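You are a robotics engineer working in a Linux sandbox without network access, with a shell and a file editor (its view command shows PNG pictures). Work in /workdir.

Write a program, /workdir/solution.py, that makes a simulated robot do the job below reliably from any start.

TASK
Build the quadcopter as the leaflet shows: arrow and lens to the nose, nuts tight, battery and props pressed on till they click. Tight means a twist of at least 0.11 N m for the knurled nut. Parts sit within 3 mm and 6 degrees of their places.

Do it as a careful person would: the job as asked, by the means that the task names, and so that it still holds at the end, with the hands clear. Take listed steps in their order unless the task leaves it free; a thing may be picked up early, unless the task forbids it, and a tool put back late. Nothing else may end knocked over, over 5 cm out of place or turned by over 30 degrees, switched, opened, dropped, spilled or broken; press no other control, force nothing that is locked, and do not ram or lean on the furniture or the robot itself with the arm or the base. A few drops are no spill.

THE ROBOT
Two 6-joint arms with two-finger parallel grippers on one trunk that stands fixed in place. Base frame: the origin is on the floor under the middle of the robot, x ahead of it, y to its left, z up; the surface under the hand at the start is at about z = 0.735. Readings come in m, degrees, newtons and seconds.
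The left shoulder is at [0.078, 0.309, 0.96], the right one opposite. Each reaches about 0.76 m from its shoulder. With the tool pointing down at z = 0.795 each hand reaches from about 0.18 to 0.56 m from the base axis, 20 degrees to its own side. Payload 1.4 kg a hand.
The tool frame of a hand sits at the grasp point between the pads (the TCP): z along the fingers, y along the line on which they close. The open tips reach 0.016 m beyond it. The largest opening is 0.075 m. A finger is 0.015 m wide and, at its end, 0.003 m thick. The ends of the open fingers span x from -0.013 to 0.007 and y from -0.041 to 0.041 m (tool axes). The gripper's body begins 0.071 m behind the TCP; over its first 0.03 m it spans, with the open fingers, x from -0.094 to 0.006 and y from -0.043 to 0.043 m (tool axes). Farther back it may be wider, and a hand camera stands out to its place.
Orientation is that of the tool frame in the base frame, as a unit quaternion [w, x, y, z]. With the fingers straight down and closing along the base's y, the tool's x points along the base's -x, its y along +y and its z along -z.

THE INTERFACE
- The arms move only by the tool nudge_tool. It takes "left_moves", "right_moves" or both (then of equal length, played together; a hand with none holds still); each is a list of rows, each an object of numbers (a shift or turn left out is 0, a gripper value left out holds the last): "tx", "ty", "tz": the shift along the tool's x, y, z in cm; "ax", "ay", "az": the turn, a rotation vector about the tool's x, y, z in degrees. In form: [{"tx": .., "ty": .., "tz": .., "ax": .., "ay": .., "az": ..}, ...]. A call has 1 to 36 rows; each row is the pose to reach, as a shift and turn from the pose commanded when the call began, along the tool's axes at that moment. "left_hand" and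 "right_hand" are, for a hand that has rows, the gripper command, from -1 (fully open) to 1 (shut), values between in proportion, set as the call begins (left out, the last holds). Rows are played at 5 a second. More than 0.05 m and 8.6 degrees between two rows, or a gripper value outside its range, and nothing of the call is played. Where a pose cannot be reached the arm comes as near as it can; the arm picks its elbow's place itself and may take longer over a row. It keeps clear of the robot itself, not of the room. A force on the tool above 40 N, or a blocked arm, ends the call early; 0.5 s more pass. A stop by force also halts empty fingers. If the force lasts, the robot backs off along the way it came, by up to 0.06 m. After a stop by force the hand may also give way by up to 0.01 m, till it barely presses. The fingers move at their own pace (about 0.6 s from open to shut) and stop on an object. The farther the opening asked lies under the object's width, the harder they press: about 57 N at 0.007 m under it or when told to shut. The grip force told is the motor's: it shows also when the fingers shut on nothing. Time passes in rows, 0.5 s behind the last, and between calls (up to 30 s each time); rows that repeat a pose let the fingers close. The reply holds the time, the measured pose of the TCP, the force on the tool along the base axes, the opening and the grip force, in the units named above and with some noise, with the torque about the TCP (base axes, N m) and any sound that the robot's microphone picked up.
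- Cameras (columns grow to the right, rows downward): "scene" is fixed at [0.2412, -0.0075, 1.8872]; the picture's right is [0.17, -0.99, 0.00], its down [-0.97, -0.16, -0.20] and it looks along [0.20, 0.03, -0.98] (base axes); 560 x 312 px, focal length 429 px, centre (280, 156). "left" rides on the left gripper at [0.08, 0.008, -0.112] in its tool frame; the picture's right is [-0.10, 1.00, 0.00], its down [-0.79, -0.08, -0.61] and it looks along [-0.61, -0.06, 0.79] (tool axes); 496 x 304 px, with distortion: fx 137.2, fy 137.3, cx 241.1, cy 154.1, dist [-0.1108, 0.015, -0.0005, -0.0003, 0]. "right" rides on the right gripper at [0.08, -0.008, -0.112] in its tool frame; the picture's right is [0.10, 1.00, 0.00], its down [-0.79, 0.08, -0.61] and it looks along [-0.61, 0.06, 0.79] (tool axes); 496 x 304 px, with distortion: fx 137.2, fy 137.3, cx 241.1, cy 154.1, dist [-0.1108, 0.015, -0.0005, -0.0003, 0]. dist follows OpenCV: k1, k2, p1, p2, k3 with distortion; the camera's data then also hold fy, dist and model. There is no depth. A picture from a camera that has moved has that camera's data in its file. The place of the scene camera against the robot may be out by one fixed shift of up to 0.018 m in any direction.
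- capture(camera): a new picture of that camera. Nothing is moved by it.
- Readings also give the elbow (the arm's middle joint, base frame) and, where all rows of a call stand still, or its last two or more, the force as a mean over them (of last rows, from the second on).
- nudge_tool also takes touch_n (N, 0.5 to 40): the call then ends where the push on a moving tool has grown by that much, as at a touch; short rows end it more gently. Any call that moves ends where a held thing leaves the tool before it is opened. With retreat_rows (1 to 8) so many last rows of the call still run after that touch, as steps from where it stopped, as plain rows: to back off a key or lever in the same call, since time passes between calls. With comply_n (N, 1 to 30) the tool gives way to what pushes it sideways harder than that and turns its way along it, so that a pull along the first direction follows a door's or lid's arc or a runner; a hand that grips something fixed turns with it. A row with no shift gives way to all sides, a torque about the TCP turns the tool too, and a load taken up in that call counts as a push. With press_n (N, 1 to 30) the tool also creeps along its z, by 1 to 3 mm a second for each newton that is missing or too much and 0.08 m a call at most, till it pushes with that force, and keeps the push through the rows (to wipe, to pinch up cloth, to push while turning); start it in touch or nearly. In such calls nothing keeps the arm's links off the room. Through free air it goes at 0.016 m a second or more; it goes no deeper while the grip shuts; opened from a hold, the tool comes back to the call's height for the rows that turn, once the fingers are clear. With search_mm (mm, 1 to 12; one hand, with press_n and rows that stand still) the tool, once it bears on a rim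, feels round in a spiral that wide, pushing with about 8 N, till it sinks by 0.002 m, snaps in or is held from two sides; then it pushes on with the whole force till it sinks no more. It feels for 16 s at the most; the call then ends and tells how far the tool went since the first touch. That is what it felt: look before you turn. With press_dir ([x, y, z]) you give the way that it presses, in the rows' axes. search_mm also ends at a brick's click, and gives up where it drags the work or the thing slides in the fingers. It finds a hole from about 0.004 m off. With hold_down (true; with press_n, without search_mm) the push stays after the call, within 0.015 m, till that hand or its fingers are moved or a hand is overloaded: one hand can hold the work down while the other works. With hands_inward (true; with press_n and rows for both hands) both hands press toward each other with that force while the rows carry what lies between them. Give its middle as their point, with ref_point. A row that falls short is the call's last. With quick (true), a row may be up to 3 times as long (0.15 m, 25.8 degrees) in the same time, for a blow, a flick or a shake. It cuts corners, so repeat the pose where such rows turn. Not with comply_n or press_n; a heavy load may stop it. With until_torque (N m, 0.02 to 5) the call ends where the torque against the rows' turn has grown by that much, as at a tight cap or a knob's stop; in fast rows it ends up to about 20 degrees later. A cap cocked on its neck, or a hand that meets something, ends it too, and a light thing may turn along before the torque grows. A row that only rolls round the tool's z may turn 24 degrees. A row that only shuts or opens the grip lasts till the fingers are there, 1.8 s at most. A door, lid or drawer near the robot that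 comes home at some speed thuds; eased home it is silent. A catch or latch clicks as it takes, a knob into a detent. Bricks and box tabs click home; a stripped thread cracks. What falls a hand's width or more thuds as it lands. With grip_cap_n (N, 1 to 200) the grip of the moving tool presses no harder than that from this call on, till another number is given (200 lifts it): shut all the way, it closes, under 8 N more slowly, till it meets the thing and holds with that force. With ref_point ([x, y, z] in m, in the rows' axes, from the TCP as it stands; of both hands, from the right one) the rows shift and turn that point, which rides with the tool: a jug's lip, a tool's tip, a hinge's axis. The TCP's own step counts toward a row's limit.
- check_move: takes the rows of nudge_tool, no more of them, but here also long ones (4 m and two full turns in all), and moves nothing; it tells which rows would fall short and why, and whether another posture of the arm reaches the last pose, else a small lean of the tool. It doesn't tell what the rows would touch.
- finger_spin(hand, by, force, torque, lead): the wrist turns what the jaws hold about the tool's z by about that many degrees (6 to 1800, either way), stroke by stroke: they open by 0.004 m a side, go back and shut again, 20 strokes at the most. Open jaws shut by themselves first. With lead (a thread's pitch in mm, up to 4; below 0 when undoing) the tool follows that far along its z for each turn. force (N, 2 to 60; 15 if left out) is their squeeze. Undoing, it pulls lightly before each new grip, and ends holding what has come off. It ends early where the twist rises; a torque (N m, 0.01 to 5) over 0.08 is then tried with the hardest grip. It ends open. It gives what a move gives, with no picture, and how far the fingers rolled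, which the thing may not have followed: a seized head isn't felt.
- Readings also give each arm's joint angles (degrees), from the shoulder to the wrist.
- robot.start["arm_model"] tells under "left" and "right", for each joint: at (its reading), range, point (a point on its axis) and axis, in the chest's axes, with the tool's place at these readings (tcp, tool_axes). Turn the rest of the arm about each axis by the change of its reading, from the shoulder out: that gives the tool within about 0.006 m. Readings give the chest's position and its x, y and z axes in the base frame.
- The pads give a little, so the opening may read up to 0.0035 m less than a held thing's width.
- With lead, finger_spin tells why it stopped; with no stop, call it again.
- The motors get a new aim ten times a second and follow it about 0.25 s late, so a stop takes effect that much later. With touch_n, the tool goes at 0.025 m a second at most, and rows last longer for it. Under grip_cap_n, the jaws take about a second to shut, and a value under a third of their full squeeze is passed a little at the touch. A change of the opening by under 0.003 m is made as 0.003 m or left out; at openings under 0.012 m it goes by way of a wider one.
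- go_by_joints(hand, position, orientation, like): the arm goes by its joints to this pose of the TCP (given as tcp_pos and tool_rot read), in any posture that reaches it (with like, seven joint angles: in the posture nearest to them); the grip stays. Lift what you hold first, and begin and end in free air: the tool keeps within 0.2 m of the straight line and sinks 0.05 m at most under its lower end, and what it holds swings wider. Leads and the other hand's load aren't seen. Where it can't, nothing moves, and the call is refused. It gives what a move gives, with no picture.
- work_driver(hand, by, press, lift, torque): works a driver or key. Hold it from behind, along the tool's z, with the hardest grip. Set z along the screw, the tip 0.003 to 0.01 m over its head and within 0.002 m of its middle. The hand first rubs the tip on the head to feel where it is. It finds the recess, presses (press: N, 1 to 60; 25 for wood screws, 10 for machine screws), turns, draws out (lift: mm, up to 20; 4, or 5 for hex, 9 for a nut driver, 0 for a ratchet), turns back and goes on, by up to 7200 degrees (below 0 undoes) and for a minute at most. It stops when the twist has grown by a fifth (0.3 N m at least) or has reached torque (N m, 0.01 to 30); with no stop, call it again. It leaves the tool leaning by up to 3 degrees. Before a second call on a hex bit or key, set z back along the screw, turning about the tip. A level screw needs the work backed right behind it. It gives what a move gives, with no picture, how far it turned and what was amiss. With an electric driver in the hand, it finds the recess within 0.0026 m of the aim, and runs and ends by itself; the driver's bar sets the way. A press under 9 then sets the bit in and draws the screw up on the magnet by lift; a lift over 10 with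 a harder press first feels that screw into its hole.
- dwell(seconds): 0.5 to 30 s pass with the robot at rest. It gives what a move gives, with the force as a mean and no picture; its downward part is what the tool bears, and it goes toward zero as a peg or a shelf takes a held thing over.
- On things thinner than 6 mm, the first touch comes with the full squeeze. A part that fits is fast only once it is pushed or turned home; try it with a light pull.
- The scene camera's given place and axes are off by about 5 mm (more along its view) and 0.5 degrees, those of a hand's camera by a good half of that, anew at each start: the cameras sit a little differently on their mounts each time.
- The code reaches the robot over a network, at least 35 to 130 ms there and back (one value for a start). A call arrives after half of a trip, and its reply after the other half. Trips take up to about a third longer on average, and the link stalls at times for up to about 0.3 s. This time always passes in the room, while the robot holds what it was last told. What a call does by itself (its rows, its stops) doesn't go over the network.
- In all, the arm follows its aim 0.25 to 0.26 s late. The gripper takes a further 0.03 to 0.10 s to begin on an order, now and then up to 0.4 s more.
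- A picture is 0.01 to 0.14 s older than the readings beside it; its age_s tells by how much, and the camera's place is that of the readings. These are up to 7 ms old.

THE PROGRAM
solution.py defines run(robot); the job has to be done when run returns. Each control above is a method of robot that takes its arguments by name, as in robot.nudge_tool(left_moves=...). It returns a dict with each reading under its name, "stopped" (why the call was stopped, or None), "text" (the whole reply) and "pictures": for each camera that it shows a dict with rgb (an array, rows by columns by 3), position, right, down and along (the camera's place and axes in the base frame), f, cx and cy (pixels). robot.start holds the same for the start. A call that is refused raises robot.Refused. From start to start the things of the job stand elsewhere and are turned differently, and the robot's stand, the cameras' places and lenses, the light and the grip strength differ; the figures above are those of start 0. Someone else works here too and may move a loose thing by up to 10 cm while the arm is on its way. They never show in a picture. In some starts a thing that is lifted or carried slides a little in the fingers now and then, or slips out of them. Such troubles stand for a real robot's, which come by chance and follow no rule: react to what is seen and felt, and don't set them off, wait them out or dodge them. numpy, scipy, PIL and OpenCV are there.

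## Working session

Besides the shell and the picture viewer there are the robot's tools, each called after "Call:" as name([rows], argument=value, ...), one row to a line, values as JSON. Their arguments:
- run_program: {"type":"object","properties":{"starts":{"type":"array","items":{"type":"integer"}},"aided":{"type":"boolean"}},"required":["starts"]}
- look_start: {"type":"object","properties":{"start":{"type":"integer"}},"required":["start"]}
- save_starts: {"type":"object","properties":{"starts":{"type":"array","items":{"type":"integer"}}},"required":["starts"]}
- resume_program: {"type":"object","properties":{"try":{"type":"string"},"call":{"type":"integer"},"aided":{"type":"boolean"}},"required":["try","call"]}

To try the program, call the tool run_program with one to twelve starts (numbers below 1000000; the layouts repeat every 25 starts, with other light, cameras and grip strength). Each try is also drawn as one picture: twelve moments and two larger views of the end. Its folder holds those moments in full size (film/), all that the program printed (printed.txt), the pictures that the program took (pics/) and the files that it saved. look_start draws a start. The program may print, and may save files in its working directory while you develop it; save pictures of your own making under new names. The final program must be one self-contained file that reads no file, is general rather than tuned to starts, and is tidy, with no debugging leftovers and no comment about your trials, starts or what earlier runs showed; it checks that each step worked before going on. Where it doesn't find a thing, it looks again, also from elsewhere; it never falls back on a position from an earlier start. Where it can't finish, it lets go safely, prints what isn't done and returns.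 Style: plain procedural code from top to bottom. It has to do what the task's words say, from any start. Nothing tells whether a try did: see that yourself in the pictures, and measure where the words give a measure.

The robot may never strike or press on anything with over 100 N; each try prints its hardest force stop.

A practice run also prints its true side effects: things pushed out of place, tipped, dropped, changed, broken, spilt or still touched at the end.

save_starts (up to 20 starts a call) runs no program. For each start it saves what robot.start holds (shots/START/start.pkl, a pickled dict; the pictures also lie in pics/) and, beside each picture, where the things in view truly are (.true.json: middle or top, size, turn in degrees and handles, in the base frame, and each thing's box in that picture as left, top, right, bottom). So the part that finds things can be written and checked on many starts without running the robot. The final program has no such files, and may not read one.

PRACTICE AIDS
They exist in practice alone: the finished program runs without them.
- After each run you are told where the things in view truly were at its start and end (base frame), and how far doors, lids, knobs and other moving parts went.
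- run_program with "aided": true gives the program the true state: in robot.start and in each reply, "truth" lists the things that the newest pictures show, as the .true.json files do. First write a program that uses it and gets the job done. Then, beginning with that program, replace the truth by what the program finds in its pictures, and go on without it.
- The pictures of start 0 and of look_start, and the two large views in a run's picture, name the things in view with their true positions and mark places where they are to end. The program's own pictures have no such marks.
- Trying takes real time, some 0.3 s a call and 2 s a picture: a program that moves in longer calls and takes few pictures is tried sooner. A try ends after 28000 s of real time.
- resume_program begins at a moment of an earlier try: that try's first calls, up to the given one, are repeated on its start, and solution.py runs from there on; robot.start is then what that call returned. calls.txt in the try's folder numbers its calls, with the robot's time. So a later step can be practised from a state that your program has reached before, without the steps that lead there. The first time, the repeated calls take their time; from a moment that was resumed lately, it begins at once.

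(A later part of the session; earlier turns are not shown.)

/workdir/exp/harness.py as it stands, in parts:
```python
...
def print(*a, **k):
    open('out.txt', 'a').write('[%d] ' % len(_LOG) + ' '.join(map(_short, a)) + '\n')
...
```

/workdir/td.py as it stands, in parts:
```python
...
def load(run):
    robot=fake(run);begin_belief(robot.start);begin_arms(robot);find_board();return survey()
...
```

```bash
cd /workdir; cat src/k_spot.py src/l_plan.py src/m_skill.py
```

```text
LYING = {kind: [shifted(T, -carry(T, ANCHOR[kind][None])[0] * [1, 1, 0])
                for T in (rested(kind, pose(R=R)) for R in LOOKS[kind][3])] for kind in LOOKS}


def standing_about(name):
    """The shapes and poses of the other things that are known and not held."""
    return [(SHAPES[thing['kind']], thing['T']) for other, thing in THINGS.items()
            if other != name and thing['known'] and not thing['hand']]


def likely_spots(name, views, count):
    """Places on the table where the views show the part's telling colour."""
    colour = LOOKS[THINGS[name]['kind']][0]
    centre, cell, size = np.array([-0.01, 0, 0.008]), 0.003, (146, 426)
    if colour not in TINTS:
        return [STAND * [1, 1, 0]]
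    total, weights = 0, 0.3
    for view in views:
        image, weight = ground_picture(view, centre, cell, size, standing_about(name))
        total, weights = total + tint_score(image, colour).clip(0) * weight, weights + weight
    scores = cv2.GaussianBlur(total / weights, (0, 0), 2) - 0.05
    return [ground_grid(centre, cell, size)[spot] * [1, 1, 0] for spot in peaks(scores, count, 8)]


def best_views(views, point, count):
    """The views that show the ground round a point best."""
    worth = [ground_picture(view, point, 0.003, (16, 16), [])[1].mean() for view in views]
    return [views[i] for i in np.argsort(worth)[::-1][:count] if worth[i] > 0.25 * max(worth) > 0]


def refined(name, T, views, H):
    """The pose near T at which the part rests on the heights H and suits the views, and how well its edges do."""
    kind = THINGS[name]['kind']
    for spread in (spreads((2.5, 2.5, 1), (3, 3, 4)), spreads((1, 1, .5), (1.5, 1.5, 2))):
        if kind != 'clamp' or np.linalg.norm((T[:3, 3] - STAND)[:2]) > 0.012:
            T = rested(kind, T, H)
        L = lever(carry(T, SHAPES[kind]['middle'][None])[0], T[:3, 3])
        P, merit = L @ np.diag(spread ** 2) @ L.T, 0
        for view in views:
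            scene = {**{key: value for key, value in view['scene'].items() if key not in THINGS},
                     **dict(enumerate(standing_about(name))), name: (SHAPES[kind], T)}
            S = np.diag(np.r_[spreads(.6, .5), .2] ** 2)
            S[:6, :6] += P
            fit = fit_outlines(view, scene, [name], S, ARMS[view['hand']]['errors'][SWELL])
            if fit and fit[2][0] > 6:
                T = nudged(T, P @ np.linalg.solve(S, fit[0])[:6])
                P = P - P @ np.linalg.solve(np.eye(7) + fit[1] @ S, fit[1])[:6, :6] @ P
                merit += fit[2][0] * (fit[3][0] - 0.4) - fit[4] / 2
    return T, merit


def likeness(name, T, views):
    """How well the views show the part at T: the score, and its share of a perfect one."""
    shape = SHAPES[THINGS[name]['kind']]
    middle, cell = carry(T, shape['middle'][None])[0], 0.0012
    size = fft.next_fast_len(int(2.6 * shape['radius'] / cell) + 16)
    outcomes = [match(shape, [T], [view], middle, cell, size + size % 2, standing_about(name)) for view in views]
    score = sum(best_shifts(scores, cell, 0.0018)[0][0] for scores, _ in outcomes)
    return score, score / (3 + sum(perfect[0] for _, perfect in outcomes))


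def poses_at(name, spot, views, reach, H):
    """Tries every way that the part can lie within reach of a spot; gives its likeness and pose, the best first."""
    kind = THINGS[name]['kind']
    shape, symmetry = SHAPES[kind], LOOKS[kind][2]
    views = best_views(views, spot, 3)
    if not views:
        return []
    extent = np.linalg.norm(shape['points'] - ANCHOR[kind], axis=1).max()
    cell, step = np.clip(extent / 16, 0.0012, 0.0028), np.clip(0.7 / extent, 6, 15)
    size = 2 * fft.next_fast_len(int((1.15 * extent + reach) / cell) + 4)
    ground = shifted(np.eye(4), spot + UP * min(height_at(H, spot), 0))
    if kind == 'clamp':
        ground[2, 3] = 0.005
    found = []
    for lying in LYING[kind]:
        poses = ground @ pose(R=turn(2, np.arange(0, symmetry, step))) @ lying
        scores, perfect = match(shape, poses, views, carry(poses[0], ANCHOR[kind][None])[0], cell, size,
                                standing_about(name))
        scores, shifts = best_shifts(scores, cell, reach)
        tops = (scores >= np.roll(scores, 1)) & (scores >= np.roll(scores, -1))
        tops = [i for i in np.argsort(-scores) if tops[i]][:4 if kind in ('autopilot', 'camera') else 2]
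        found += [(scores[i], shifted(poses[i], shifts[i])) for i in tops]
    least = max(0.75 * max(score for score, _ in found), 0)
    found = [refined(name, T, views, H) for score, T in found if score > least]
    found = [(likeness(name, T, views), T, merit) for T, merit in found]
    found.sort(key=lambda f: -(0.12 * f[0][0] + f[2]) * (1 + 0.1 * f[1][2, 2]))
    return [(share, T) for (_, share), T, _ in found]


def find_parts(views):
    """Looks in the views for every part whose place is not known; tells whether all are known now."""
    for kind in LOOKS:
        missing = [name for name, thing in THINGS.items() if thing['kind'] == kind and not thing['known']]
        tried = []
        while missing:
            name, H = missing.pop(0), heights()
            outcomes = [(likeness(name, T, best_views(views, T[:3, 3], 3))[1], T) for _, T in tried]
            for spot in likely_spots(name, views, 6):
                if all(np.linalg.norm(spot - other) > 0.012 for other, _ in tried) and all(o[0] < 0.4 for o in outcomes):
                    for share, T in poses_at(name, spot, views, LOOKS[kind][1] * MM, H)[:1]:
                        tried.append((spot, T))
                        outcomes.append((share, T))
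            share, T = max(outcomes, key=lambda o: o[0], default=(0, None))
            if share > 0.2:
                put(name, T, spreads((1.5, 1.5, 1), 2))
                THINGS[name]['share'] = share
    return all(thing['known'] for thing in THINGS.values())


def look_round(point, distance=0.09):
    """Pictures of a place from two sides, by the hand that is nearer to it."""
    hand = 'left' if carry(inverse(WORLD['stand']), point[None])[0, 1] > 0 else 'right'
    views, maps = [], terrain()
    for swing in (30, -30):
        q = viewing_angles(hand, point * [1, 1, 0], distance, maps, swing, 15)
        if q is not None and travel(hand, q, maps):
            views.append(look(hand))
    return views


def find_again(name):
    """Forgets where a part is and looks for it: near its last place first, then everywhere."""
    last = carry(place_of(name), ANCHOR[THINGS[name]['kind']][None])[0]
    THINGS[name].update(known=False, hand=None, placed=False)
    return find_parts(look_round(last)) or find_parts(survey())


# ---------------------------------------------------------------- planning how to take a part and where to put it

def spun(p, degrees):
    return pose(R=turn(2, degrees)) @ pose(np.array(p) * MM)


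def placed(p, degrees=0):
    return pose(np.array(p) * MM, turn(2, degrees))


# Ways to hold each kind: the middle between the pads (they close along its y), the width there, how far from that
# middle the fingertips may go sideways, down and up (mm), and a cost.
PROP_HOLDS = ([(placed((0, 0, 8.5), a), 14.4, (6.6, -7, 10), abs(a) / 200) for a in range(-45, 46, 15)]
              + [(placed((0, 0, 12), a), 14.4, (6.6, low, 7), .4) for a in range(60, 121, 15) for low in (-3.6, -1.5)])
HOLDS = {
    'arm': [(placed((x, 0, 2.5)), 16, (30, -2, 2.5), abs(x - 25) / 150) for x in (12, 25, 40, 55)]
    + [(placed((ARM_LENGTH, 0, 16), a), 28, (13, -8.5, 14), 1.5) for a in range(0, 180, 15)],
    'clamp': [(spun((x, 0, 1.5), a), width, (30, low, 2), cost + (low > -2) * .2) for low in (-1, -3.5)
              for x, width, cost, turns in [(36, 13.4, .3, range(45, 360, 90))] + [(x, 46, 0, (0, 90)) for x in (-8, 0, 8)]
              for a in turns],
    'driver': [(spun((x, 0, 3.6), a), 44, (30, -3, 4), abs(x) / 100) for x in range(-12, 13, 6) for a in (0, 90)],
    'camera': [(placed((0, 0, 15.5)), 20, (12, -7, 7), 0), (placed((-5.5, 0, 15.5), 90), 31, (9, -7, 7), .5)],
    'autopilot': [(spun((x, 0, 3.6), a), 41, (30, -3, 4), abs(x) / 100) for x in range(-12, 13, 6) for a in (0, 90)],
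    'deck': [(placed((x, 0, 27.5)), 44, (30, -9, 9), abs(x) / 100) for x in (-6, 0, 6)],
    'nut': [(placed((0, 0, 7.5), a), 16.5, (7.6, -6, 3.5), 0) for a in range(0, 180, 15)],
    'battery': [(placed((x, 0, 20)), 32, (30, -8, 7), abs(x) / 100) for x in (-10, 0, 10)],
    'green prop': PROP_HOLDS, 'orange prop': PROP_HOLDS}
# Where each kind belongs, by what steps it may be turned there, and how high above that it is still free (mm).
SEATS = {
    'arm': ([spun((STUD * 2 ** .5, 0, 3), a) for a in (45, -45, 135, -135)], 360, STUD_TOP - 3),
    'clamp': ([placed((0, 0, 8))], 90, STUD_TOP - 8),
    'driver': ([placed((0, 0, 11))], 90, POST_TOP - 11),
    'camera': ([placed((-59, 0, 3))], 360, 6.3),
    'autopilot': ([placed((0, 0, 19))], 360, POST_TOP - 19),
    'deck': ([placed((0, 0, 11))], 360, STUD_TOP - 11),
    'nut': ([spun((STUD, STUD, 40), a) for a in (0, -90, 90, 180)], 15, STUD_TOP - 40),
    'battery': ([placed((0, 0, 40))], 180, 9),
    'green prop': ([spun((MOTOR * 2 ** .5, 0, 26.3), a) for a in (45, -135)], 15, SHAFT_TOP - 26.3),
    'orange prop': ([spun((MOTOR * 2 ** .5, 0, 26.3), a) for a in (-45, 135)], 15, SHAFT_TOP - 26.3)}
PAD = np.array([0.6, 0, 9]) * MM
TIP_CORNERS = np.array([[-4.5, 0, 16], [5.8, 0, 16]]) * MM
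GRASPS = {}


def grasps_for(kind):
    """Tool poses in the part's frame at which the fingers meet it only with their pads; their widths and costs."""
    if kind not in GRASPS:
        found = []
        R = np.concatenate([turn(1, np.arange(-180, 180, 5)) @ turn(2, roll) @ DOWN for roll in (0, 180)])
        for middle, width, limits, cost in HOLDS[kind]:
            (sideways, low, high), ahead, p = np.array(limits) * MM, R[:, :, 2], -R @ PAD
            tips, way = carry(pose(p, R), TIP_CORNERS), np.sign(ahead[:, :1].round(2))
            p[:, 0] -= way[:, 0] * ((tips[..., 0] * way).max(1) - sideways).clip(0)
            p[:, 2] += np.where(ahead[:, 2] < 0.2, (low - tips[..., 2].min(1)).clip(0), (high - tips[..., 2].max(1)).clip(None, 0))
            G = middle @ pose(p, R)
            x, y, z = np.moveaxis(carry(inverse(G), SKIN[kind]) / MM, -1, 0)
            back, front, thick = (np.interp(z, FINGER_LEVELS, v) for v in FINGER_SIZES)
            beside = abs(y) - width / 2
            met = (x > back - 1) & (x < front + 1) & (z < 17) & ((beside > 0.9) & (beside < 6 + thick) | (z < -58))
            found += [(T, width * MM, cost) for T in G[~met.any(1)]]
        GRASPS[kind] = [np.array(column) for column in zip(*found)]
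    return GRASPS[kind]


def free_seats(kind):
    """The poses in which one more part of a kind may end, their seats' numbers and their costs."""
    seats, step, _ = SEATS[kind]
    taken = [thing['seat'] for thing in THINGS.values() if thing['kind'] == kind and thing['placed']]
    options = [(i, a) for i in range(len(seats)) if i not in taken for a in range(0, 360, step)]
    return (np.array([seats[i] @ placed((0, 0, 0), a) for i, a in options]), [i for i, _ in options],
            np.array([0.3 * abs(np.sin(np.radians(a))) * (kind != 'nut') for _, a in options]))


def free_spots(name, maps):
    """Level places on the board to set a part down; the poses in which it is let go, and which place each leads to."""
    kind, rng = THINGS[name]['kind'], np.random.default_rng(0)
    edge = cv2.dilate((heights([name]) < 0).astype(np.uint8), np.ones((9, 9)))
    ground = np.mgrid[-0.19:0.15:0.02, -0.4:0.41:0.02, 0:1].reshape(3, -1).T
    ground = ground[height_at(maps[16], ground) == 0]
    upright = lean(place_of(name)) < 40
    rests, releases, leads_to = [], [], []
    for lying in LYING[kind][:1 if upright else 3]:
        poses = pose(ground[rng.integers(len(ground), size=4000)], turn(2, rng.uniform(0, 360, 4000))) @ lying
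        points = carry(poses, SKIN[kind][::7])
        poses = poses[((height_at(maps[8], points) <= 0) & (height_at(edge, points) == 0)).all(1)]
        from_robot = abs(carry(inverse(WORLD['stand']), poses[:, :3, 3]) - [0.3, 0, 0])
        poses = poses[np.argsort(from_robot[:, 0] + 0.7 * from_robot[:, 1] + rng.uniform(0, 0.25, len(poses)))]
        poses = poses[:400 if upright else 130]
        for tip in (0,) if upright else (0, -14, 14, -26, 26):
            tipped = poses @ pose(R=turn(0, tip))
            lowest = carry(tipped[:1], SKIN[kind])[..., 2].min(initial=1)
            releases += [(T, abs(tip) / 40) for T in shifted(tipped, -lowest * UP)]
            leads_to += range(len(rests), len(rests) + len(poses))
        rests += list(poses)
    return releases, leads_to, rests


def reach_costs(hand, tools, rise):
    """For tool poses: what it costs to work there and that much higher; endless where the arm cannot."""
    costs, slant = np.full(tools.shape[:-2], np.inf), 180 - lean(tools)
    camera_height = tools[..., 2, :] @ np.r_[0.082, 0, -0.114, 1]
    some = (slant < 62) & (camera_height > 0.022)
    room = spare(readings_for(hand, tools[some]))
    room[room > 3] = np.minimum(room[room > 3], spare(readings_for(hand, shifted(tools[some][room > 3], rise * UP))))
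    costs[some] = np.where(room > 3, (slant[some] / 60) ** 2 * 0.6 + 3 / np.maximum(room, 3), np.inf)
    return costs


def room_costs(maps, tools, widths, putting):
    """What it costs that the open hand comes close to other things."""
    costs = np.full(len(tools), np.inf)
    for mm, gap, short, cost in ((1, 5, 3, 1.2), (2, 6, 3, .5), (2, 8, .6, .2), (4, 10, .6, 0)):
        short = short if putting else min(short, 1.2)
        costs[headroom(maps, tools, widths + (min(gap, 5) if putting else gap) * MM, mm) > -short * MM] = cost
    return costs


def plan(name):
    """The first move of the cheapest way to get a part from where it is to a seat, setting it down between if need be."""
    kind, holder = THINGS[name]['kind'], THINGS[name]['hand']
    maps, (seats, numbers, seat_costs) = terrain([name]), free_seats(kind)
    G, widths, own_costs = grasps_for(kind)
    if holder:
        G, widths = np.r_[G, [inverse(THINGS[name]['T'])]], np.r_[widths, THINGS[name]['width']]
        own_costs = np.r_[own_costs, 0]
    places, extras, leads_to = np.r_[[place_of(name)], seats], np.r_[np.inf, seat_costs], list(range(len(seats) + 1))
    costs = np.array([np.r_[reach_costs(hand, places[:1, None] @ G, 0.02),
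                            reach_costs(hand, seats[:, None] @ G, (SEATS[kind][2] + 8) * MM)] for hand in SIDE])
    for p, T in enumerate(places):
        some = np.nonzero(np.isfinite(costs[:, p]).any(0))[0]
        costs[:, p, some] += room_costs(maps, T @ G[some], widths[some], p > 0) + own_costs[some] * (1 if p else 0.3)
    if holder:
        costs[:, 0] = np.inf
        costs[list(SIDE).index(holder), 0, -1] = 0
    ends, checked, best = costs, len(places), None
    for steps in (1, 2, 3):
        if steps == 2:
            releases, rest_numbers, rests = free_spots(name, maps)
            if not rests:
                break
            leads_to += [len(places) + len(releases) + i for i in rest_numbers + list(range(len(rests)))]
            places = np.r_[places, [T for T, _ in releases], rests]
            extras = np.r_[extras, [cost for _, cost in releases], np.full(len(rests), np.inf)]
        useful = np.nonzero(np.isfinite(ends).any((0, 1)) | (steps == 3) & (np.arange(len(G)) % 2 == 0))[0]
        if not len(useful):
            continue
        more = [reach_costs(hand, places[checked:, None] @ G[useful], 0.02) + 0.3 * own_costs[useful] for hand in SIDE]
        costs, seen = np.concatenate([ends[..., useful], more], 1).astype(np.float32), set()
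        for _ in range(150):
            moves, worth = cheapest_moves(costs, extras, np.array(leads_to), checked, steps)
            visits = {(p, g) for _, g, *pair in moves for p in pair if p >= checked} - seen
            if not visits:
                break
            for p, _ in visits:
                some = np.nonzero(np.isfinite(costs[:, p]).any(0))[0]
                costs[:, p, some] += room_costs(maps, places[p] @ G[useful[some]], widths[useful[some]], False)
                seen |= {(p, g) for g in some}
        if moves and not visits and (best is None or worth < best['cost']):
            h, g, _, p = moves[0]
            best = {'cost': worth, 'hand': list(SIDE)[h], 'grasp': G[useful[g]], 'width': widths[useful[g]],
                    'to': places[p], 'seat': numbers[p - 1] if p < checked else None, 'steps': len(moves)}
        if best and best['cost'] < steps + 1.9:
            break
    return best


def cheapest_moves(costs, extras, leads_to, seat_count, steps):
    """At most so many moves (hand, grasp, from, to) that lead from place 0 to a seat, and their whole cost."""
    still = np.where((np.arange(len(extras)) < seat_count), 0, np.inf)
    tables = []
    for _ in range(steps):
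        putting = costs + (extras + still[leads_to]).astype(np.float32)[:, None]
        whole = 1 + costs + putting.min(1, keepdims=True)
        tables.append((whole, putting))
        still = np.r_[still[:seat_count], whole.min((0, 2))[seat_count:]]
    moves, p, worth = [], 0, whole[:, 0].min()
    for whole, putting in tables[::-1]:
        if np.isfinite(worth) and not 0 < p < seat_count:
            h, g = np.unravel_index(whole[:, p].argmin(), whole[:, p].shape)
            moves.append((h, g, p, putting[h, :, g].argmin()))
            p = leads_to[moves[-1][3]]
    return moves, worth


# ---------------------------------------------------------------- taking and setting down

def straight_to(hand, T, mm=6.0):
    """Readings along the straight way from where the tool is to T."""
    now = tool_pose(hand)
    far, turned = gap_between(now, T)
    shares = np.linspace(0, 1, 2 + int(max(far / mm, turned / 3)))[1:]
    return [readings_for(hand, nudged(now, twist_between(now, T) * share)) for share in shares]


def above(hand, T, height):
    return risen(hand, readings_for(hand, T), height)


def descend(hand, T, start, end, **options):
    """Goes over to the upright line through T and down it, between two heights above T."""
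    return follow(hand, [above(hand, T, h) for h in np.linspace(start, end, 2 + int(abs(start - end) / 0.006))], **options)


def take(name, move):
    hand, grasp, width = move['hand'], move['grasp'], move['width']
    thing, maps = THINGS[name], terrain([name])
    aim = lambda: place_of(name) @ grasp
    gap = next((mm for mm in (12, 9) if headroom(maps, aim(), width + mm * MM, 2) > -0.001), 6)
    travel(hand, above(hand, aim(), 0.06), **{hand + '_hand': grip_value(width + gap * MM)})
    print('hover', look(hand)['fits'].get(name))
    descend(hand, aim(), 0.055, 0.022)
    print('hover', look(hand)['fits'].get(name), twist_between(tool_pose(hand), aim()) * TW)
    low = headroom(maps, aim(), width, 1) < 0.0016
    descend(hand, aim(), 0.02, -0.002 * low)
    print('down', twist_between(tool_pose(hand), aim()) * TW, felt_force(hand))
    set_jaws(hand, 0)
    print('shut', ARMS[hand]['opening'] / MM, WORLD['reading'][hand + '_grip_force'], twist_between(tool_pose(hand), aim()) * TW, felt_force(hand))
    hand_over(name, hand)
    thing['width'] = width
    loosen(thing['slot'], spreads((.4, 3, .4), 1.5))
    middle = carry(thing['T'] @ grasp, PAD[None])[0]
    A = np.zeros((1, UNKNOWNS))
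    A[0, thing['slot']:thing['slot'] + 6] = lever(thing['T'][:3, 3], middle)[1]
    learn(A, -middle[1:2], [0.0002])
    follow(hand, rising(hand, ARMS[hand]['q'], 0.04))
    before = thing['T']
    print('lifted', look(hand)['fits'].get(name), twist_between(before, thing['T']) * TW, ARMS[hand]['opening'] / MM, felt_force(hand))
    return ARMS[hand]['opening'] > width - 0.004


def let_go(name, rise=0.05):
    thing = THINGS[name]
    hand = thing['hand']
    set_jaws(hand, thing['width'] + 0.005)
    hand_over(name, None)
    loosen(thing['slot'], spreads(1, 2))
    follow(hand, rising(hand, ARMS[hand]['q'], rise, 8))


def set_down(name, T):
    hand = THINGS[name]['hand']
    aim = T @ inverse(THINGS[name]['T'])
    travel(hand, above(hand, aim, 0.03))
    descend(hand, aim, 0.03, -0.0015)
    let_go(name)
    put(name, rested(THINGS[name]['kind'], THINGS[name]['T'], heights([name])), spreads(2, 3))
    print('set down', look(hand)['fits'].get(name))


def shift_joints(hand, step, back=1.5):
    """Turns some joints by small angles and leaves the others at rest; the shortest turns get a run-up."""
    arm = ARMS[hand]
    q, moving = arm['q'], step != 0
    raising = np.sign(joint_slopes(hand, q)[2])
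    run_up = np.where(moving & (abs(step) < 0.7), step + back * raising, 0)
    path = ([q + run_up] * 2 if run_up.any() else []) + list(np.linspace(q + run_up, q + step, 4)[1:])
    commands, _, end = commands_along(hand, path)
    return follow(hand, path, trust=0.25)


def joint_steps(name, goal, joints):
    """The turns of some joints that bring a held part's origin, and its heading if there are four, to the goal's."""
    hand, T = THINGS[name]['hand'], place_of(name)
    stand, q = WORLD['stand'], ARMS[hand]['q']
    J = both(stand[:3, :3]) @ joint_slopes(hand, q + angle_errors(hand, q), carry(inverse(stand), T[None, :3, 3])[0])
    rows, step = [0, 1, 2, 5][:len(joints)], np.zeros(6)
    step[joints] = np.linalg.solve(J[np.ix_(rows, joints)], twist_between(T, goal)[rows])
    return step, np.linalg.norm(J[:2], axis=0) / MM
```

```bash
cd /workdir; cat exp/i1.py exp/harness.py mk.sh dev.py td.py tp.py; ls runs | tail -20
```

```text
TW=np.array([1e3]*3+[57.3]*3)
def insert(name, goal):
    thing=THINGS[name];hand=thing['hand'];entry=SEATS[thing['kind']][2]*MM
    aim=lambda: goal@inverse(thing['T'])
    err=lambda: twist_between(goal,place_of(name))*TW-[0,0,entry*1e3,0,0,0]
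    travel(hand,above(hand,aim(),entry+.03))
    loosen(thing['slot'],spreads(1,1.5))
    f=look(hand)['fits'];print('over',f.get(name),f['board'],err())
    descend(hand,aim(),entry+.028,entry+.006)
    f=look(hand)['fits'];print('near',f.get(name),f['board'],err())
    top=shifted(goal,entry*UP)
    for attempt in range(8):
        for i in range(8):
            step,reach=joint_steps(name,top,[1,3,4,5])
            miss=step*np.r_[0,0,0,reach[3:5],.8]
            if abs(miss).max()<.25: break
            shift_joints(hand,step*(abs(miss)>=.2))
        print('tuned',i,miss[3:],err())
        dip=np.zeros(6);dip[1]=step[1]+.65
        follow(hand,list(np.linspace(ARMS[hand]['q'],ARMS[hand]['q']+dip,5)[1:]),trust=0)
        e=err();print('dipped',e,felt_force(hand))
        if e[2]<-2.5: break
        f=look(hand)['fits'];print('  seen',f.get(name),f['board'],err())
        dip[1]=-.8
        follow(hand,list(np.linspace(ARMS[hand]['q'],ARMS[hand]['q']+dip,3)[1:]),trust=0)
    else: return False
    for h in np.r_[np.arange(entry-.014,0,-.008),-.002]:
        descend(hand,aim(),max(place_of(name)[2,3]-goal[2,3]-.002,h),h,trust=0)
        print('   down',h*1e3,err()+[0,0,entry*1e3,0,0,0],felt_force(hand))
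    return True
def run(robot):
    begin_belief(robot.start);begin_arms(robot);find_board();find_parts(survey())
    HOLDS['arm']=[(a,b,c,d*3) for a,b,c,d in HOLDS['arm']]
    for name in ('arm 1','arm 2','arm 3'):
        for i in range(3):
            move=plan(name);print(name,move['hand'],move['seat'],move['width'],180-lean(move['to']@move['grasp']))
            if not take(name,move): find_again(name);continue
            if move['seat'] is None: set_down(name,move['to'])
            else:
                if not insert(name,move['to']): return
                let_go(name,.06);THINGS[name].update(placed=True,seat=move['seat']);look(move['hand']);print('end',twist_between(move['to'],place_of(name))*TW);break


# ======== development harness
import pickle, time, traceback, types, builtins
_LOG = []
_T0 = time.time()
TW = np.array([1e3] * 3 + [57.3] * 3)
def _short(x):
    if isinstance(x, (np.ndarray, tuple, list)): return '(' + ' '.join(_short(v) for v in x) + ')'
    return ('%.0f' if abs(x) > 50 else '%.1f' if abs(x) > 1 else '%.2f') % x if isinstance(x, (float, np.floating)) else str(x)
def print(*a, **k):
    open('out.txt', 'a').write('[%d] ' % len(_LOG) + ' '.join(map(_short, a)) + '\n')
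def _pack(r):
    r = dict(r)
    if r.get('pictures'):
        r['pictures'] = {c: {**p, 'rgb': cv2.imencode('.png', p['rgb'])[1]} for c, p in r['pictures'].items()}
    return r
def _proxy(robot):
    def wrap(name):
        def call(**kw):
            try: r = getattr(robot, name)(**kw)
            except robot.Refused as e:
                _LOG.append((name, kw, str(e))); raise
            _LOG.append((name, kw, _pack(r))); return r
        return call
    return types.SimpleNamespace(start=robot.start, Refused=robot.Refused, **{n: wrap(n) for n in
        ('nudge_tool', 'capture', 'go_by_joints', 'check_move', 'finger_spin', 'dwell')})
_run = run
def run(robot):
    np.set_printoptions(precision=2, suppress=True, linewidth=200)
    try: _run(_proxy(robot))
    except Exception: print(traceback.format_exc()); builtins.print(traceback.format_exc()[-600:])
    finally:
        pickle.dump((_pack(robot.start), _LOG), open('log.pkl', 'wb'))
        print('real %.0f s cpu %.0f s' % (time.time() - _T0, time.process_time()))
#!/bin/sh
cd /workdir; cat src/*.py $1 exp/harness.py > solution.py; python3 -m py_compile solution.py
import pickle,json,time,sys,os,glob
for f in sorted(glob.glob('/workdir/src/*.py')): exec(compile(open(f).read(),f,'exec'))
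from plot import grid,plot
np.set_printoptions(precision=2,suppress=True,linewidth=200)
def show(fn,im): cv2.imwrite(fn,np.ascontiguousarray(im[:,:,::-1]))
def zoom(view,P,size,n=480,pts=(),g=.6):
    P=np.array(P,float);C=view['T'][:3,3];a=unit(P-C);r=unit(np.cross(a,[1e-3,0,1]));d=np.cross(a,r);s=size/n
    u,v=np.meshgrid(np.arange(n)-n/2,np.arange(n)-n/2)
    uv=project(view,P+u[...,None]*r*s+v[...,None]*d*s).astype('f4')
    im=(255*np.clip(cv2.remap(view['image'],uv[...,0],uv[...,1],cv2.INTER_CUBIC)*.7,0,1)**g).astype('u1')
    for px,col in pts:
        if not len(px): continue
        R=rays_through(view,px);R=R[R@a>.1];X=R*(np.linalg.norm(P-C)/(R@a))[:,None]
        for x,y in zip(X@r/s+n/2,X@d/s+n/2):
            if 0<x<n and 0<y<n: cv2.circle(im,(int(x*8),int(y*8)),7,col,-1,16,3)
    return im
def outline(view,scene=None):
    sc=list((scene or view['scene']).values());s=outline_samples(view,sc,[i for i in range(len(sc)) if i!=1])
    return s['pixel'] if s else np.zeros((0,2))
def over(view,P=None,size=.12,n=480,scene=None,text=''):
    px=outline(view,scene)
    if P is not None: im=zoom(view,P,size,n,[(px,(255,0,0))])
    else:
        k=n/304;im=cv2.resize((255*np.clip(view['image']*.7,0,1)**.6).astype('u1'),None,fx=k,fy=k,interpolation=cv2.INTER_CUBIC)
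        for x,y in (px+.5)*k-.5: cv2.circle(im,(int(x*8),int(y*8)),6,(255,0,0),-1,16,3)
    cv2.putText(im,str(text),(4,16),0,.5,(255,255,0),1);return im
TW=np.array([1e3]*3+[57.3]*3)
import types
def unpack(r):
    if isinstance(r,str): return r
    r=dict(r)
    if r.get('pictures'): r['pictures']={c:{**p,'rgb':cv2.imdecode(p['rgb'],1)} for c,p in r['pictures'].items()}
    return r
class Refused(Exception): pass
class End(Exception): pass
POS=[0]
def fake(run,stop=10**9):
    start,log=pickle.load(open(glob.glob(f'/workdir/runs/{run}/log.pkl')[0],'rb'))[:2];POS[0]=0
    def wrap(name):
        def call(**kw):
            if POS[0]>=min(len(log),stop): raise End('end')
            n,k,r=log[POS[0]]
            if n!=name: raise End(f'diverged at {POS[0]}: {n} logged, {name} asked')
            POS[0]+=1
            if isinstance(r,str): raise Refused(r)
            return unpack(r)
        return call
    return types.SimpleNamespace(start=unpack(start),Refused=Refused,log=log,**{n:wrap(n) for n in('nudge_tool','capture','go_by_joints','check_move','finger_spin','dwell')})
def pics(run,calls,crop=(0,304,100,400),k=1.5,fn='v/a.png',per=4):
    log=fake(run).log;ims=[]
    for c in calls:
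        p=list(log[c-1][2]['pictures'].values())[0]
        im=cv2.resize(cv2.imdecode(p['rgb'],1)[crop[0]:crop[1],crop[2]:crop[3]],None,fx=k,fy=k,interpolation=cv2.INTER_CUBIC)
        cv2.putText(im,str(c),(4,16),0,.5,(255,255,0),1);ims.append(im)
    while len(ims)%min(per,len(ims)): ims.append(ims[0]*0)
    show(fn,np.vstack([np.hstack(ims[i:i+per]) for i in range(0,len(ims),per)]))
def replay(run,stop):
    """re-run that try's own solution.py on its log up to a call; gives its globals"""
    src=open(f'/workdir/runs/{run}/solution.py').read().split('# ======== development harness')[0]
    g={'print':lambda *a,**k:None,'TW':TW};exec(src,g)
    try: g['run'](fake(run,stop))
    except End as e: print(e)
    for k in('WORLD','ARMS','THINGS'): globals()[k].clear();globals()[k].update(g[k])
    return g
exec(open("dev.py").read())
import tr,re
MS=pickle.load(open('MS.pkl','rb'))
def load(run):
    robot=fake(run);begin_belief(robot.start);begin_arms(robot);find_board();return survey()
RUNS=['010_start0','010_start21']+['011_start%d'%i for i in range(1,13)]
NAME={'arm':'motor arm','clamp':'arm clamp plate','driver':'motor driver board','camera':'nose camera','autopilot':'autopilot board','deck':'top deck','nut':'knurled nut','battery':'clip-in battery','green prop':'green push-on prop','orange prop':'orange push-on prop'}
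def true_parts(s):
    F=np.r_[MS[s%25][:2],.747];out=[]
    for s2 in (s%25,s%25+25):
        if s2>29: continue
        for t in tr.truth(s2):
            k=[k for k in NAME if NAME[k]==t['name']]
            c=np.array(t['centre'])-F
            if k and not any(o[0]==k[0] and np.linalg.norm(o[1]-c)<.01 for o in out): out.append((k[0],c,t['yaw']+90*(k[0] in('autopilot','camera','deck','battery')),t['tilt']))
    return out
def compare(kind,T,parts):
    c=carry(T,SHAPES[kind]['middle'][None])[0]
    ps=[p for p in parts if p[0]==kind]
    if not ps: return '--'
    p=min(ps,key=lambda p:np.linalg.norm(p[1]-c))
    if np.linalg.norm(p[1]-c)>.03: return '--'
    sym={'nut':1,'driver':90,'clamp':90,'battery':180,'green prop':180,'orange prop':180}.get(kind,360)
    return 'd=%s yaw %.0f tilt %.0f/%d'%(np.round((c-p[1])*1e3,1),(heading(T[:3,0])-p[2]+sym/2)%sym-sym/2,lean(T),p[3])
exec(open("td.py").read())
for s in map(int,sys.argv[1:]):
    begin_belief(fake('011_start1').start);WORLD.pop('bare',0)
    WORLD['stand'],th,err=pickle.load(open('found%d.pkl'%s,'rb'))
    for h in ARMS: ARMS[h]['errors']=err[h]
    for n,(T,k) in th.items(): THINGS[n].update(T=T,known=k)
    THINGS['frame']['placed']=True;t0=time.time();out=[]
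    for n,t in THINGS.items():
        if n=='frame' or not t['known']: continue
        txt=n.replace(' prop','').replace(' ','')+':'
        for i in range(5):
            p=plan(n)
            if not p: txt+='NONE';break
            sl=lambda T:180-lean(T@p['grasp'])
            txt+=('%.1f'%p['cost'] if i==0 else '')+'%s%.0f>%.0f'%(p['hand'][0].upper(),sl(t['T']),sl(p['to']))+('m' if t['kind']=='arm' and p['width']>.02 else '')
            t['T']=p['to'] if p['seat'] is not None else rested(t['kind'],p['to'])
            if p['seat'] is not None: t.update(placed=True,seat=p['seat']);break
        out.append(txt)
    print(s,MS[s],'%.0f s'%(time.time()-t0),' '.join(out),flush=True)
011_start1
011_start10
011_start11
011_start12
011_start2
011_start3
011_start4
011_start5
011_start6
011_start7
011_start8
011_start9
012_start28
013_start11
013_start22
013_start28
014_start11
015_start11
015_start28
016_start11
```

```bash
cd /workdir; cat exp/j1.py exp/j2.py; cat runs/013_start11/out.txt 2>/dev/null | head -60; ls runs/013_start11; ls -t v | head; cat plot.py
```

```text
def jump(hand,q):
    T=tool_at(hand,q);x,y,z,w=Rotation.from_matrix(T[:3,:3]).as_quat().tolist()
    note_reading(WORLD['robot'].go_by_joints(hand=hand,position=T[:3,3].tolist(),orientation=[w,x,y,z],like=np.insert(q,2,0).tolist()));ARMS[hand]['command']=np.array(q)
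def run(robot):
    begin_belief(robot.start);begin_arms(robot);h='left';rec=[]
    q0=np.array([40,52,42,69,76,-60.])
    def note(tag):
        r=WORLD['reading'];rec.append((tag,ARMS[h]['command'].copy(),ARMS[h]['q'].copy(),np.array(r[h+'_joint angles'])[JOINTS],r[h+'_wrist_force'],r[h+'_ft_torque'],r['time_s']))
    for j,s in ((3,.15),(2,.2),(1,.25)):
        for how in 'nj':
            jump(h,q0);note('x')
            for k in list(range(1,15))+list(range(13,-8,-1)):
                q=q0.copy();q[j]+=k*s
                play(h,[q]) if how=='n' else jump(h,q)
                note(how+str(j))
    for how in 'nj':
        jump(h,q0);note('x')
        for k in (2,0,2,0,-2,0,2,-2,0):
            q=q0.copy();q[3]+=k
            for i in range(2):
                play(h,[q]) if how=='n' else jump(h,q)
                note(how+'s')
    pickle.dump(rec,open('rec.pkl','wb'))
def jump(hand,q):
    T=tool_at(hand,q);x,y,z,w=Rotation.from_matrix(T[:3,:3]).as_quat().tolist()
    note_reading(WORLD['robot'].go_by_joints(hand=hand,position=T[:3,3].tolist(),orientation=[w,x,y,z],like=np.insert(q,2,0).tolist()));ARMS[hand]['command']=np.array(q)
def run(robot):
    begin_belief(robot.start);begin_arms(robot);h='left';rec=[]
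    q0=np.array([40,52,42,69,76,-60.])
    def note(tag):
        r=WORLD['reading'];rec.append((tag,ARMS[h]['command'].copy(),ARMS[h]['q'].copy(),np.array(r[h+'_joint angles'])[JOINTS],r[h+'_wrist_force'],r[h+'_ft_torque'],r['time_s']))
    q0=np.array([40,52,33,69,76,-60.]);travel=follow(h,joint_line(h,ARMS[h]['q'],q0))
    for i,(j,a,n,hold) in enumerate(((5,.002,1,0),(5,.05,1,0),(5,.5,1,0),(5,3,1,0),(5,.5,8,0),(5,.5,1,6),(0,.05,1,0),(3,.1,1,0))):
        play(h,[q0])
        for k in range(14):
            q=q0.copy();q[j]+=a*(-1)**k
            play(h,list(np.linspace(ARMS[h]['command'],q,n+1)[1:])+[q]*hold);note('d%d'%i)
    for i in (8,9):
        q=q0.copy();q[5]+=(-1)**i;play(h,[q]);note('d%d'%i)
        for k in range(6): note_reading(robot.dwell(seconds=12));note('d%d'%i)
    pickle.dump(rec,open('rec.pkl','wb'))
[5] board (0.77 0.18 0.00 0.14 0.19 0.10)
[39] arm 1 left 3 0.02 10.0
[41] hover (120 0.91)
[43] hover (128 0.75) (0.52 0.33 -24.2 0.54 0.14 0.02)
[44] down (0.43 -0.58 1.1 0.16 -0.18 -0.04) (0.89 0.19 0.71)
[45] shut 14.9 56 (0.62 -1.0 1.2 0.26 -0.16 -0.12) (-0.45 -0.31 0.18)
[47] lifted (71 0.93) (0.23 0.05 0.06 -0.30 -0.13 0.04) 14.9 (-0.39 0.00 -0.61)
[49] over (66 0.94) (550 0.88) (-2.7 -1.4 29.5 0.41 -0.32 -0.78)
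[51] near (53 0.91) (557 0.87) (-2.3 2.9 1.6 0.61 0.20 0.03)
[59] tuned 7 (-0.05 0.43 -0.17) (0.35 -0.93 10.6 -0.66 -0.07 0.20)
[60] dipped (-2.9 1.7 1.1 0.44 0.93 0.22) (-0.93 -0.79 0.99)
[61]   seen (56 0.87) (560 0.83) (-3.4 3.4 1.4 0.60 0.73 0.14)
[70] tuned 7 (-1.0 -2.0 -0.28) (0.77 -0.57 3.4 -0.68 -0.07 -0.06)
[71] dipped (-0.58 0.77 0.77 -0.31 0.26 -0.05) (-2.6 2.1 -1.2)
[72]   seen (54 0.94) (556 0.85) (-0.81 1.6 0.43 -0.21 0.14 -0.18)
[81] tuned 7 (-0.29 0.31 0.05) (2.6 -4.1 12.0 -1.7 -0.11 -0.09)
[82] dipped (-0.97 -0.65 -6.3 -0.28 1.2 -0.05) (-0.67 1.2 -1.1)
[83]    down 32.5 (-1.7 -0.87 17.9 0.11 0.67 -0.05) (1.6 -1.3 -1.8)
[84]    down 24.5 (-1.5 -0.62 16.6 -0.04 0.54 -0.05) (-0.08 -0.20 -1.1)
[85]    down 16.5 (-0.56 -1.5 11.9 -0.19 0.28 -0.15) (0.38 -0.70 0.61)
[86]    down 8.5 (-0.32 -1.3 6.2 -0.26 0.21 -0.05) (0.20 -1.0 -0.89)
[87]    down 0.50 (1.0 -1.7 3.8 -0.49 0.02 -0.05) (-1.6 1.1 -0.73)
[88]    down -2.0 (-0.02 -0.42 0.99 -0.26 0.22 0.05) (-2.7 2.3 -1.2)
[91] end (-0.89 0.78 -0.26 0.21 -0.44 -0.46)
[91] arm 2 left 2 0.02 5.0
[93] hover (152 0.81)
[95] hover (171 0.77) (2.4 -0.37 -22.3 -0.12 -0.50 0.05)
[96] down (2.0 0.04 2.1 -0.01 -0.61 -0.06) (0.28 -0.30 1.3)
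[97] shut 14.9 57 (1.5 -0.33 1.8 -0.00 -0.50 -0.06) (0.10 -0.23 0.00)
[99] lifted (162 0.83) (0.20 -0.35 0.17 0.81 0.20 0.65) 14.9 (0.00 -0.10 -0.30)
[101] over (148 0.72) (543 0.83) (1.9 3.2 28.7 0.03 0.32 0.35)
[103] near (150 0.72) (523 0.83) (3.1 1.8 8.7 0.10 -0.34 0.41)
[111] tuned 7 (0.68 -0.24 -0.13) (2.3 -2.4 8.7 -1.6 0.57 0.16)
[112] dipped (0.63 -0.86 1.8 -1.2 1.3 0.17) (-1.5 0.62 0.87)
[113]   seen (149 0.68) (516 0.83) (-1.1 -2.5 2.9 -1.3 1.2 -0.07)
[119] tuned 5 (-0.21 0.10 -0.10) (0.70 -0.76 3.7 -1.2 1.0 0.12)
[120] dipped (0.26 -0.86 2.7 -1.1 1.1 0.02) (-1.4 0.02 1.6)
[121]   seen (150 0.66) (515 0.83) (-0.77 -1.0 2.9 -1.0 1.1 0.03)
[129] tuned 7 (0.12 0.23 -0.09) (1.0 -1.2 4.2 -1.3 0.99 0.10)
[130] dipped (-0.87 0.92 -3.6 -0.78 1.7 0.22) (-1.7 1.3 -0.33)
[131]    down 32.5 (-0.20 1.2 29.7 -0.27 0.32 0.43) (-1.3 0.92 0.38)
[132]    down 24.5 (1.2 0.97 24.7 -0.29 0.08 0.04) (-0.20 0.10 -0.00)
[133]    down 16.5 (1.0 0.79 18.2 -0.40 -0.19 0.15) (-0.39 -0.40 -1.1)
[134]    down 8.5 (1.2 0.33 10.2 -0.34 -0.11 0.15) (-0.19 0.20 -0.40)
[135]    down 0.50 (0.91 0.16 4.3 -0.21 0.06 0.05) (-0.81 0.91 1.1)
[136]    down -2.0 (0.89 -0.23 3.3 -0.25 -0.17 0.06) (0.64 -1.9 2.1)
[139] end (0.81 0.52 3.0 -0.67 -0.49 -0.04)
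[139] arm 3 left 0 0.02 10.0
[141] hover (131 0.97)
[143] hover (157 0.89) (5.3 -1.6 -22.1 -0.28 -0.22 0.08)
[144] down (3.4 -1.2 1.8 -0.02 -0.67 -0.21) (-1.0 -0.48 1.9)
[145] shut 15.0 56 (2.7 -1.1 1.8 0.02 -0.58 -0.21) (-0.83 0.13 0.18)
[147] lifted (146 0.91) (-0.72 -0.20 0.58 0.23 0.24 0.55) 14.9 (-1.3 -0.19 -1.4)
[149] over (137 0.94) (442 0.83) (-2.3 6.0 24.7 0.12 1.1 0.69)
[151] near (135 0.86) (439 0.86) (-3.7 6.0 1.4 1.5 0.53 0.02)
[159] tuned 7 (1.2 0.83 -0.16) (-0.25 -0.52 7.0 -0.52 0.22 0.09)
[160] dipped (-1.4 -0.11 0.35 -0.26 0.52 0.10) (-3.0 2.4 -0.36)
[161]   seen (133 0.85) (426 0.84) (-1.7 0.31 1.8 -0.36 0.55 0.10)
[170] tuned 7 (-1.3 0.73 -0.09) (-0.51 0.48 1.2 -0.45 0.24 0.11)
[171] dipped (1.2 -0.59 0.40 -0.63 0.01 0.20) (-1.3 2.1 0.57)
calls.txt
film
film.png
log.pkl
out.txt
pics
printed.txt
solution.py
a.png
b.png
l029.png
l027.png
l025.png
l022.png
l020.png
l018.png
l015.png
l013.png
import numpy as np,cv2
COL=[(200,0,0),(0,140,0),(0,0,220),(0,160,200),(180,0,180),(90,90,90)]
def plot(series,w=420,h=300,title='',lines=True):
    im=np.full((h,w,3),255,'u1')
    X=np.concatenate([np.array(s[0],float) for s in series]);Y=np.concatenate([np.array(s[1],float) for s in series])
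    x0,x1,y0,y1=X.min(),X.max()+1e-9,Y.min(),Y.max()+1e-9
    f=lambda x,y:(int(45+(x-x0)/(x1-x0)*(w-55)),int(h-20-(y-y0)/(y1-y0)*(h-40)))
    for t in np.linspace(0,1,5):
        y=y0+(y1-y0)*t;cv2.line(im,f(x0,y),f(x1,y),(225,)*3);cv2.putText(im,'%.3g'%y,(0,f(x0,y)[1]),0,.38,(0,0,0))
        x=x0+(x1-x0)*t;cv2.putText(im,'%.3g'%x,(f(x,y0)[0]-15,h-5),0,.38,(0,0,0))
    for k,(x,y) in enumerate(series):
        P=[f(a,b) for a,b in zip(x,y)]
        if lines: cv2.polylines(im,[np.array(P)],False,COL[k%6],1,16)
        for p in P:cv2.circle(im,p,2,COL[k%6],-1)
    cv2.putText(im,title,(50,14),0,.5,(0,0,0));return im
def grid(ims,n):
    ims=list(ims)
    while len(ims)%n: ims.append(np.zeros_like(ims[0]))
    return np.vstack([np.hstack(ims[i:i+n]) for i in range(0,len(ims),n)])
```

```bash
cd /workdir; cat > t2.py <<'E'
import pickle,numpy as np
np.set_printoptions(precision=2,suppress=True,linewidth=200)
rec=pickle.load(open('runs/016_start11/rec.pkl','rb'))
for i in range(10):
    R=[r for r in rec if r[0]=='d%d'%i]
    d=np.array([r[2]-np.array([40,52,33,69,76,-60.]) for r in R])
    print(i,'mean',d.mean(0),'step rms',np.sqrt((np.diff(d,axis=0)**2).mean(0)),'dt %.2f'%np.diff([r[-1] for r in R]).mean())
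E
python3 t2.py
```

```text
0 mean [ 0.17 -0.79  1.46 -1.42  0.    0.1 ] step rms [0.01 0.07 0.14 0.1  0.02 0.05] dt 0.79
1 mean [ 0.13 -1.22  2.27 -1.67 -0.01  0.08] step rms [0.01 0.13 0.26 0.15 0.02 0.04] dt 0.78
2 mean [ 0.1  -0.1   0.36 -0.04 -0.01  0.12] step rms [0.03 0.47 1.2  0.64 0.05 0.09] dt 0.83
3 mean [ 0.06  0.13  0.02  0.13 -0.01  0.08] step rms [0.03 0.4  1.17 0.47 0.04 3.38] dt 0.88
4 mean [ 0.02  0.22  0.4   0.11 -0.   -0.12] step rms [0.03 0.31 0.76 0.51 0.03 0.09] dt 2.20
5 mean [-0.03  0.08  0.4  -0.11 -0.01 -0.14] step rms [0.04 0.46 0.85 0.39 0.07 0.1 ] dt 1.98
6 mean [-0.01  0.47  0.32  0.19 -0.01 -0.13] step rms [0.04 0.23 0.49 0.27 0.01 0.08] dt 0.81
7 mean [-0.01  0.45  0.44  0.01 -0.   -0.12] step rms [0.02 0.47 0.79 0.53 0.02 0.06] dt 0.78
8 mean [-0.06  0.37  0.3   0.35 -0.01  0.31] step rms [0.01 0.16 0.27 0.17 0.02 0.07] dt 12.58
9 mean [-0.09 -0.06  0.44 -0.4  -0.02 -0.65] step rms [0.02 0.24 0.52 0.31 0.05 0.25] dt 12.58
```

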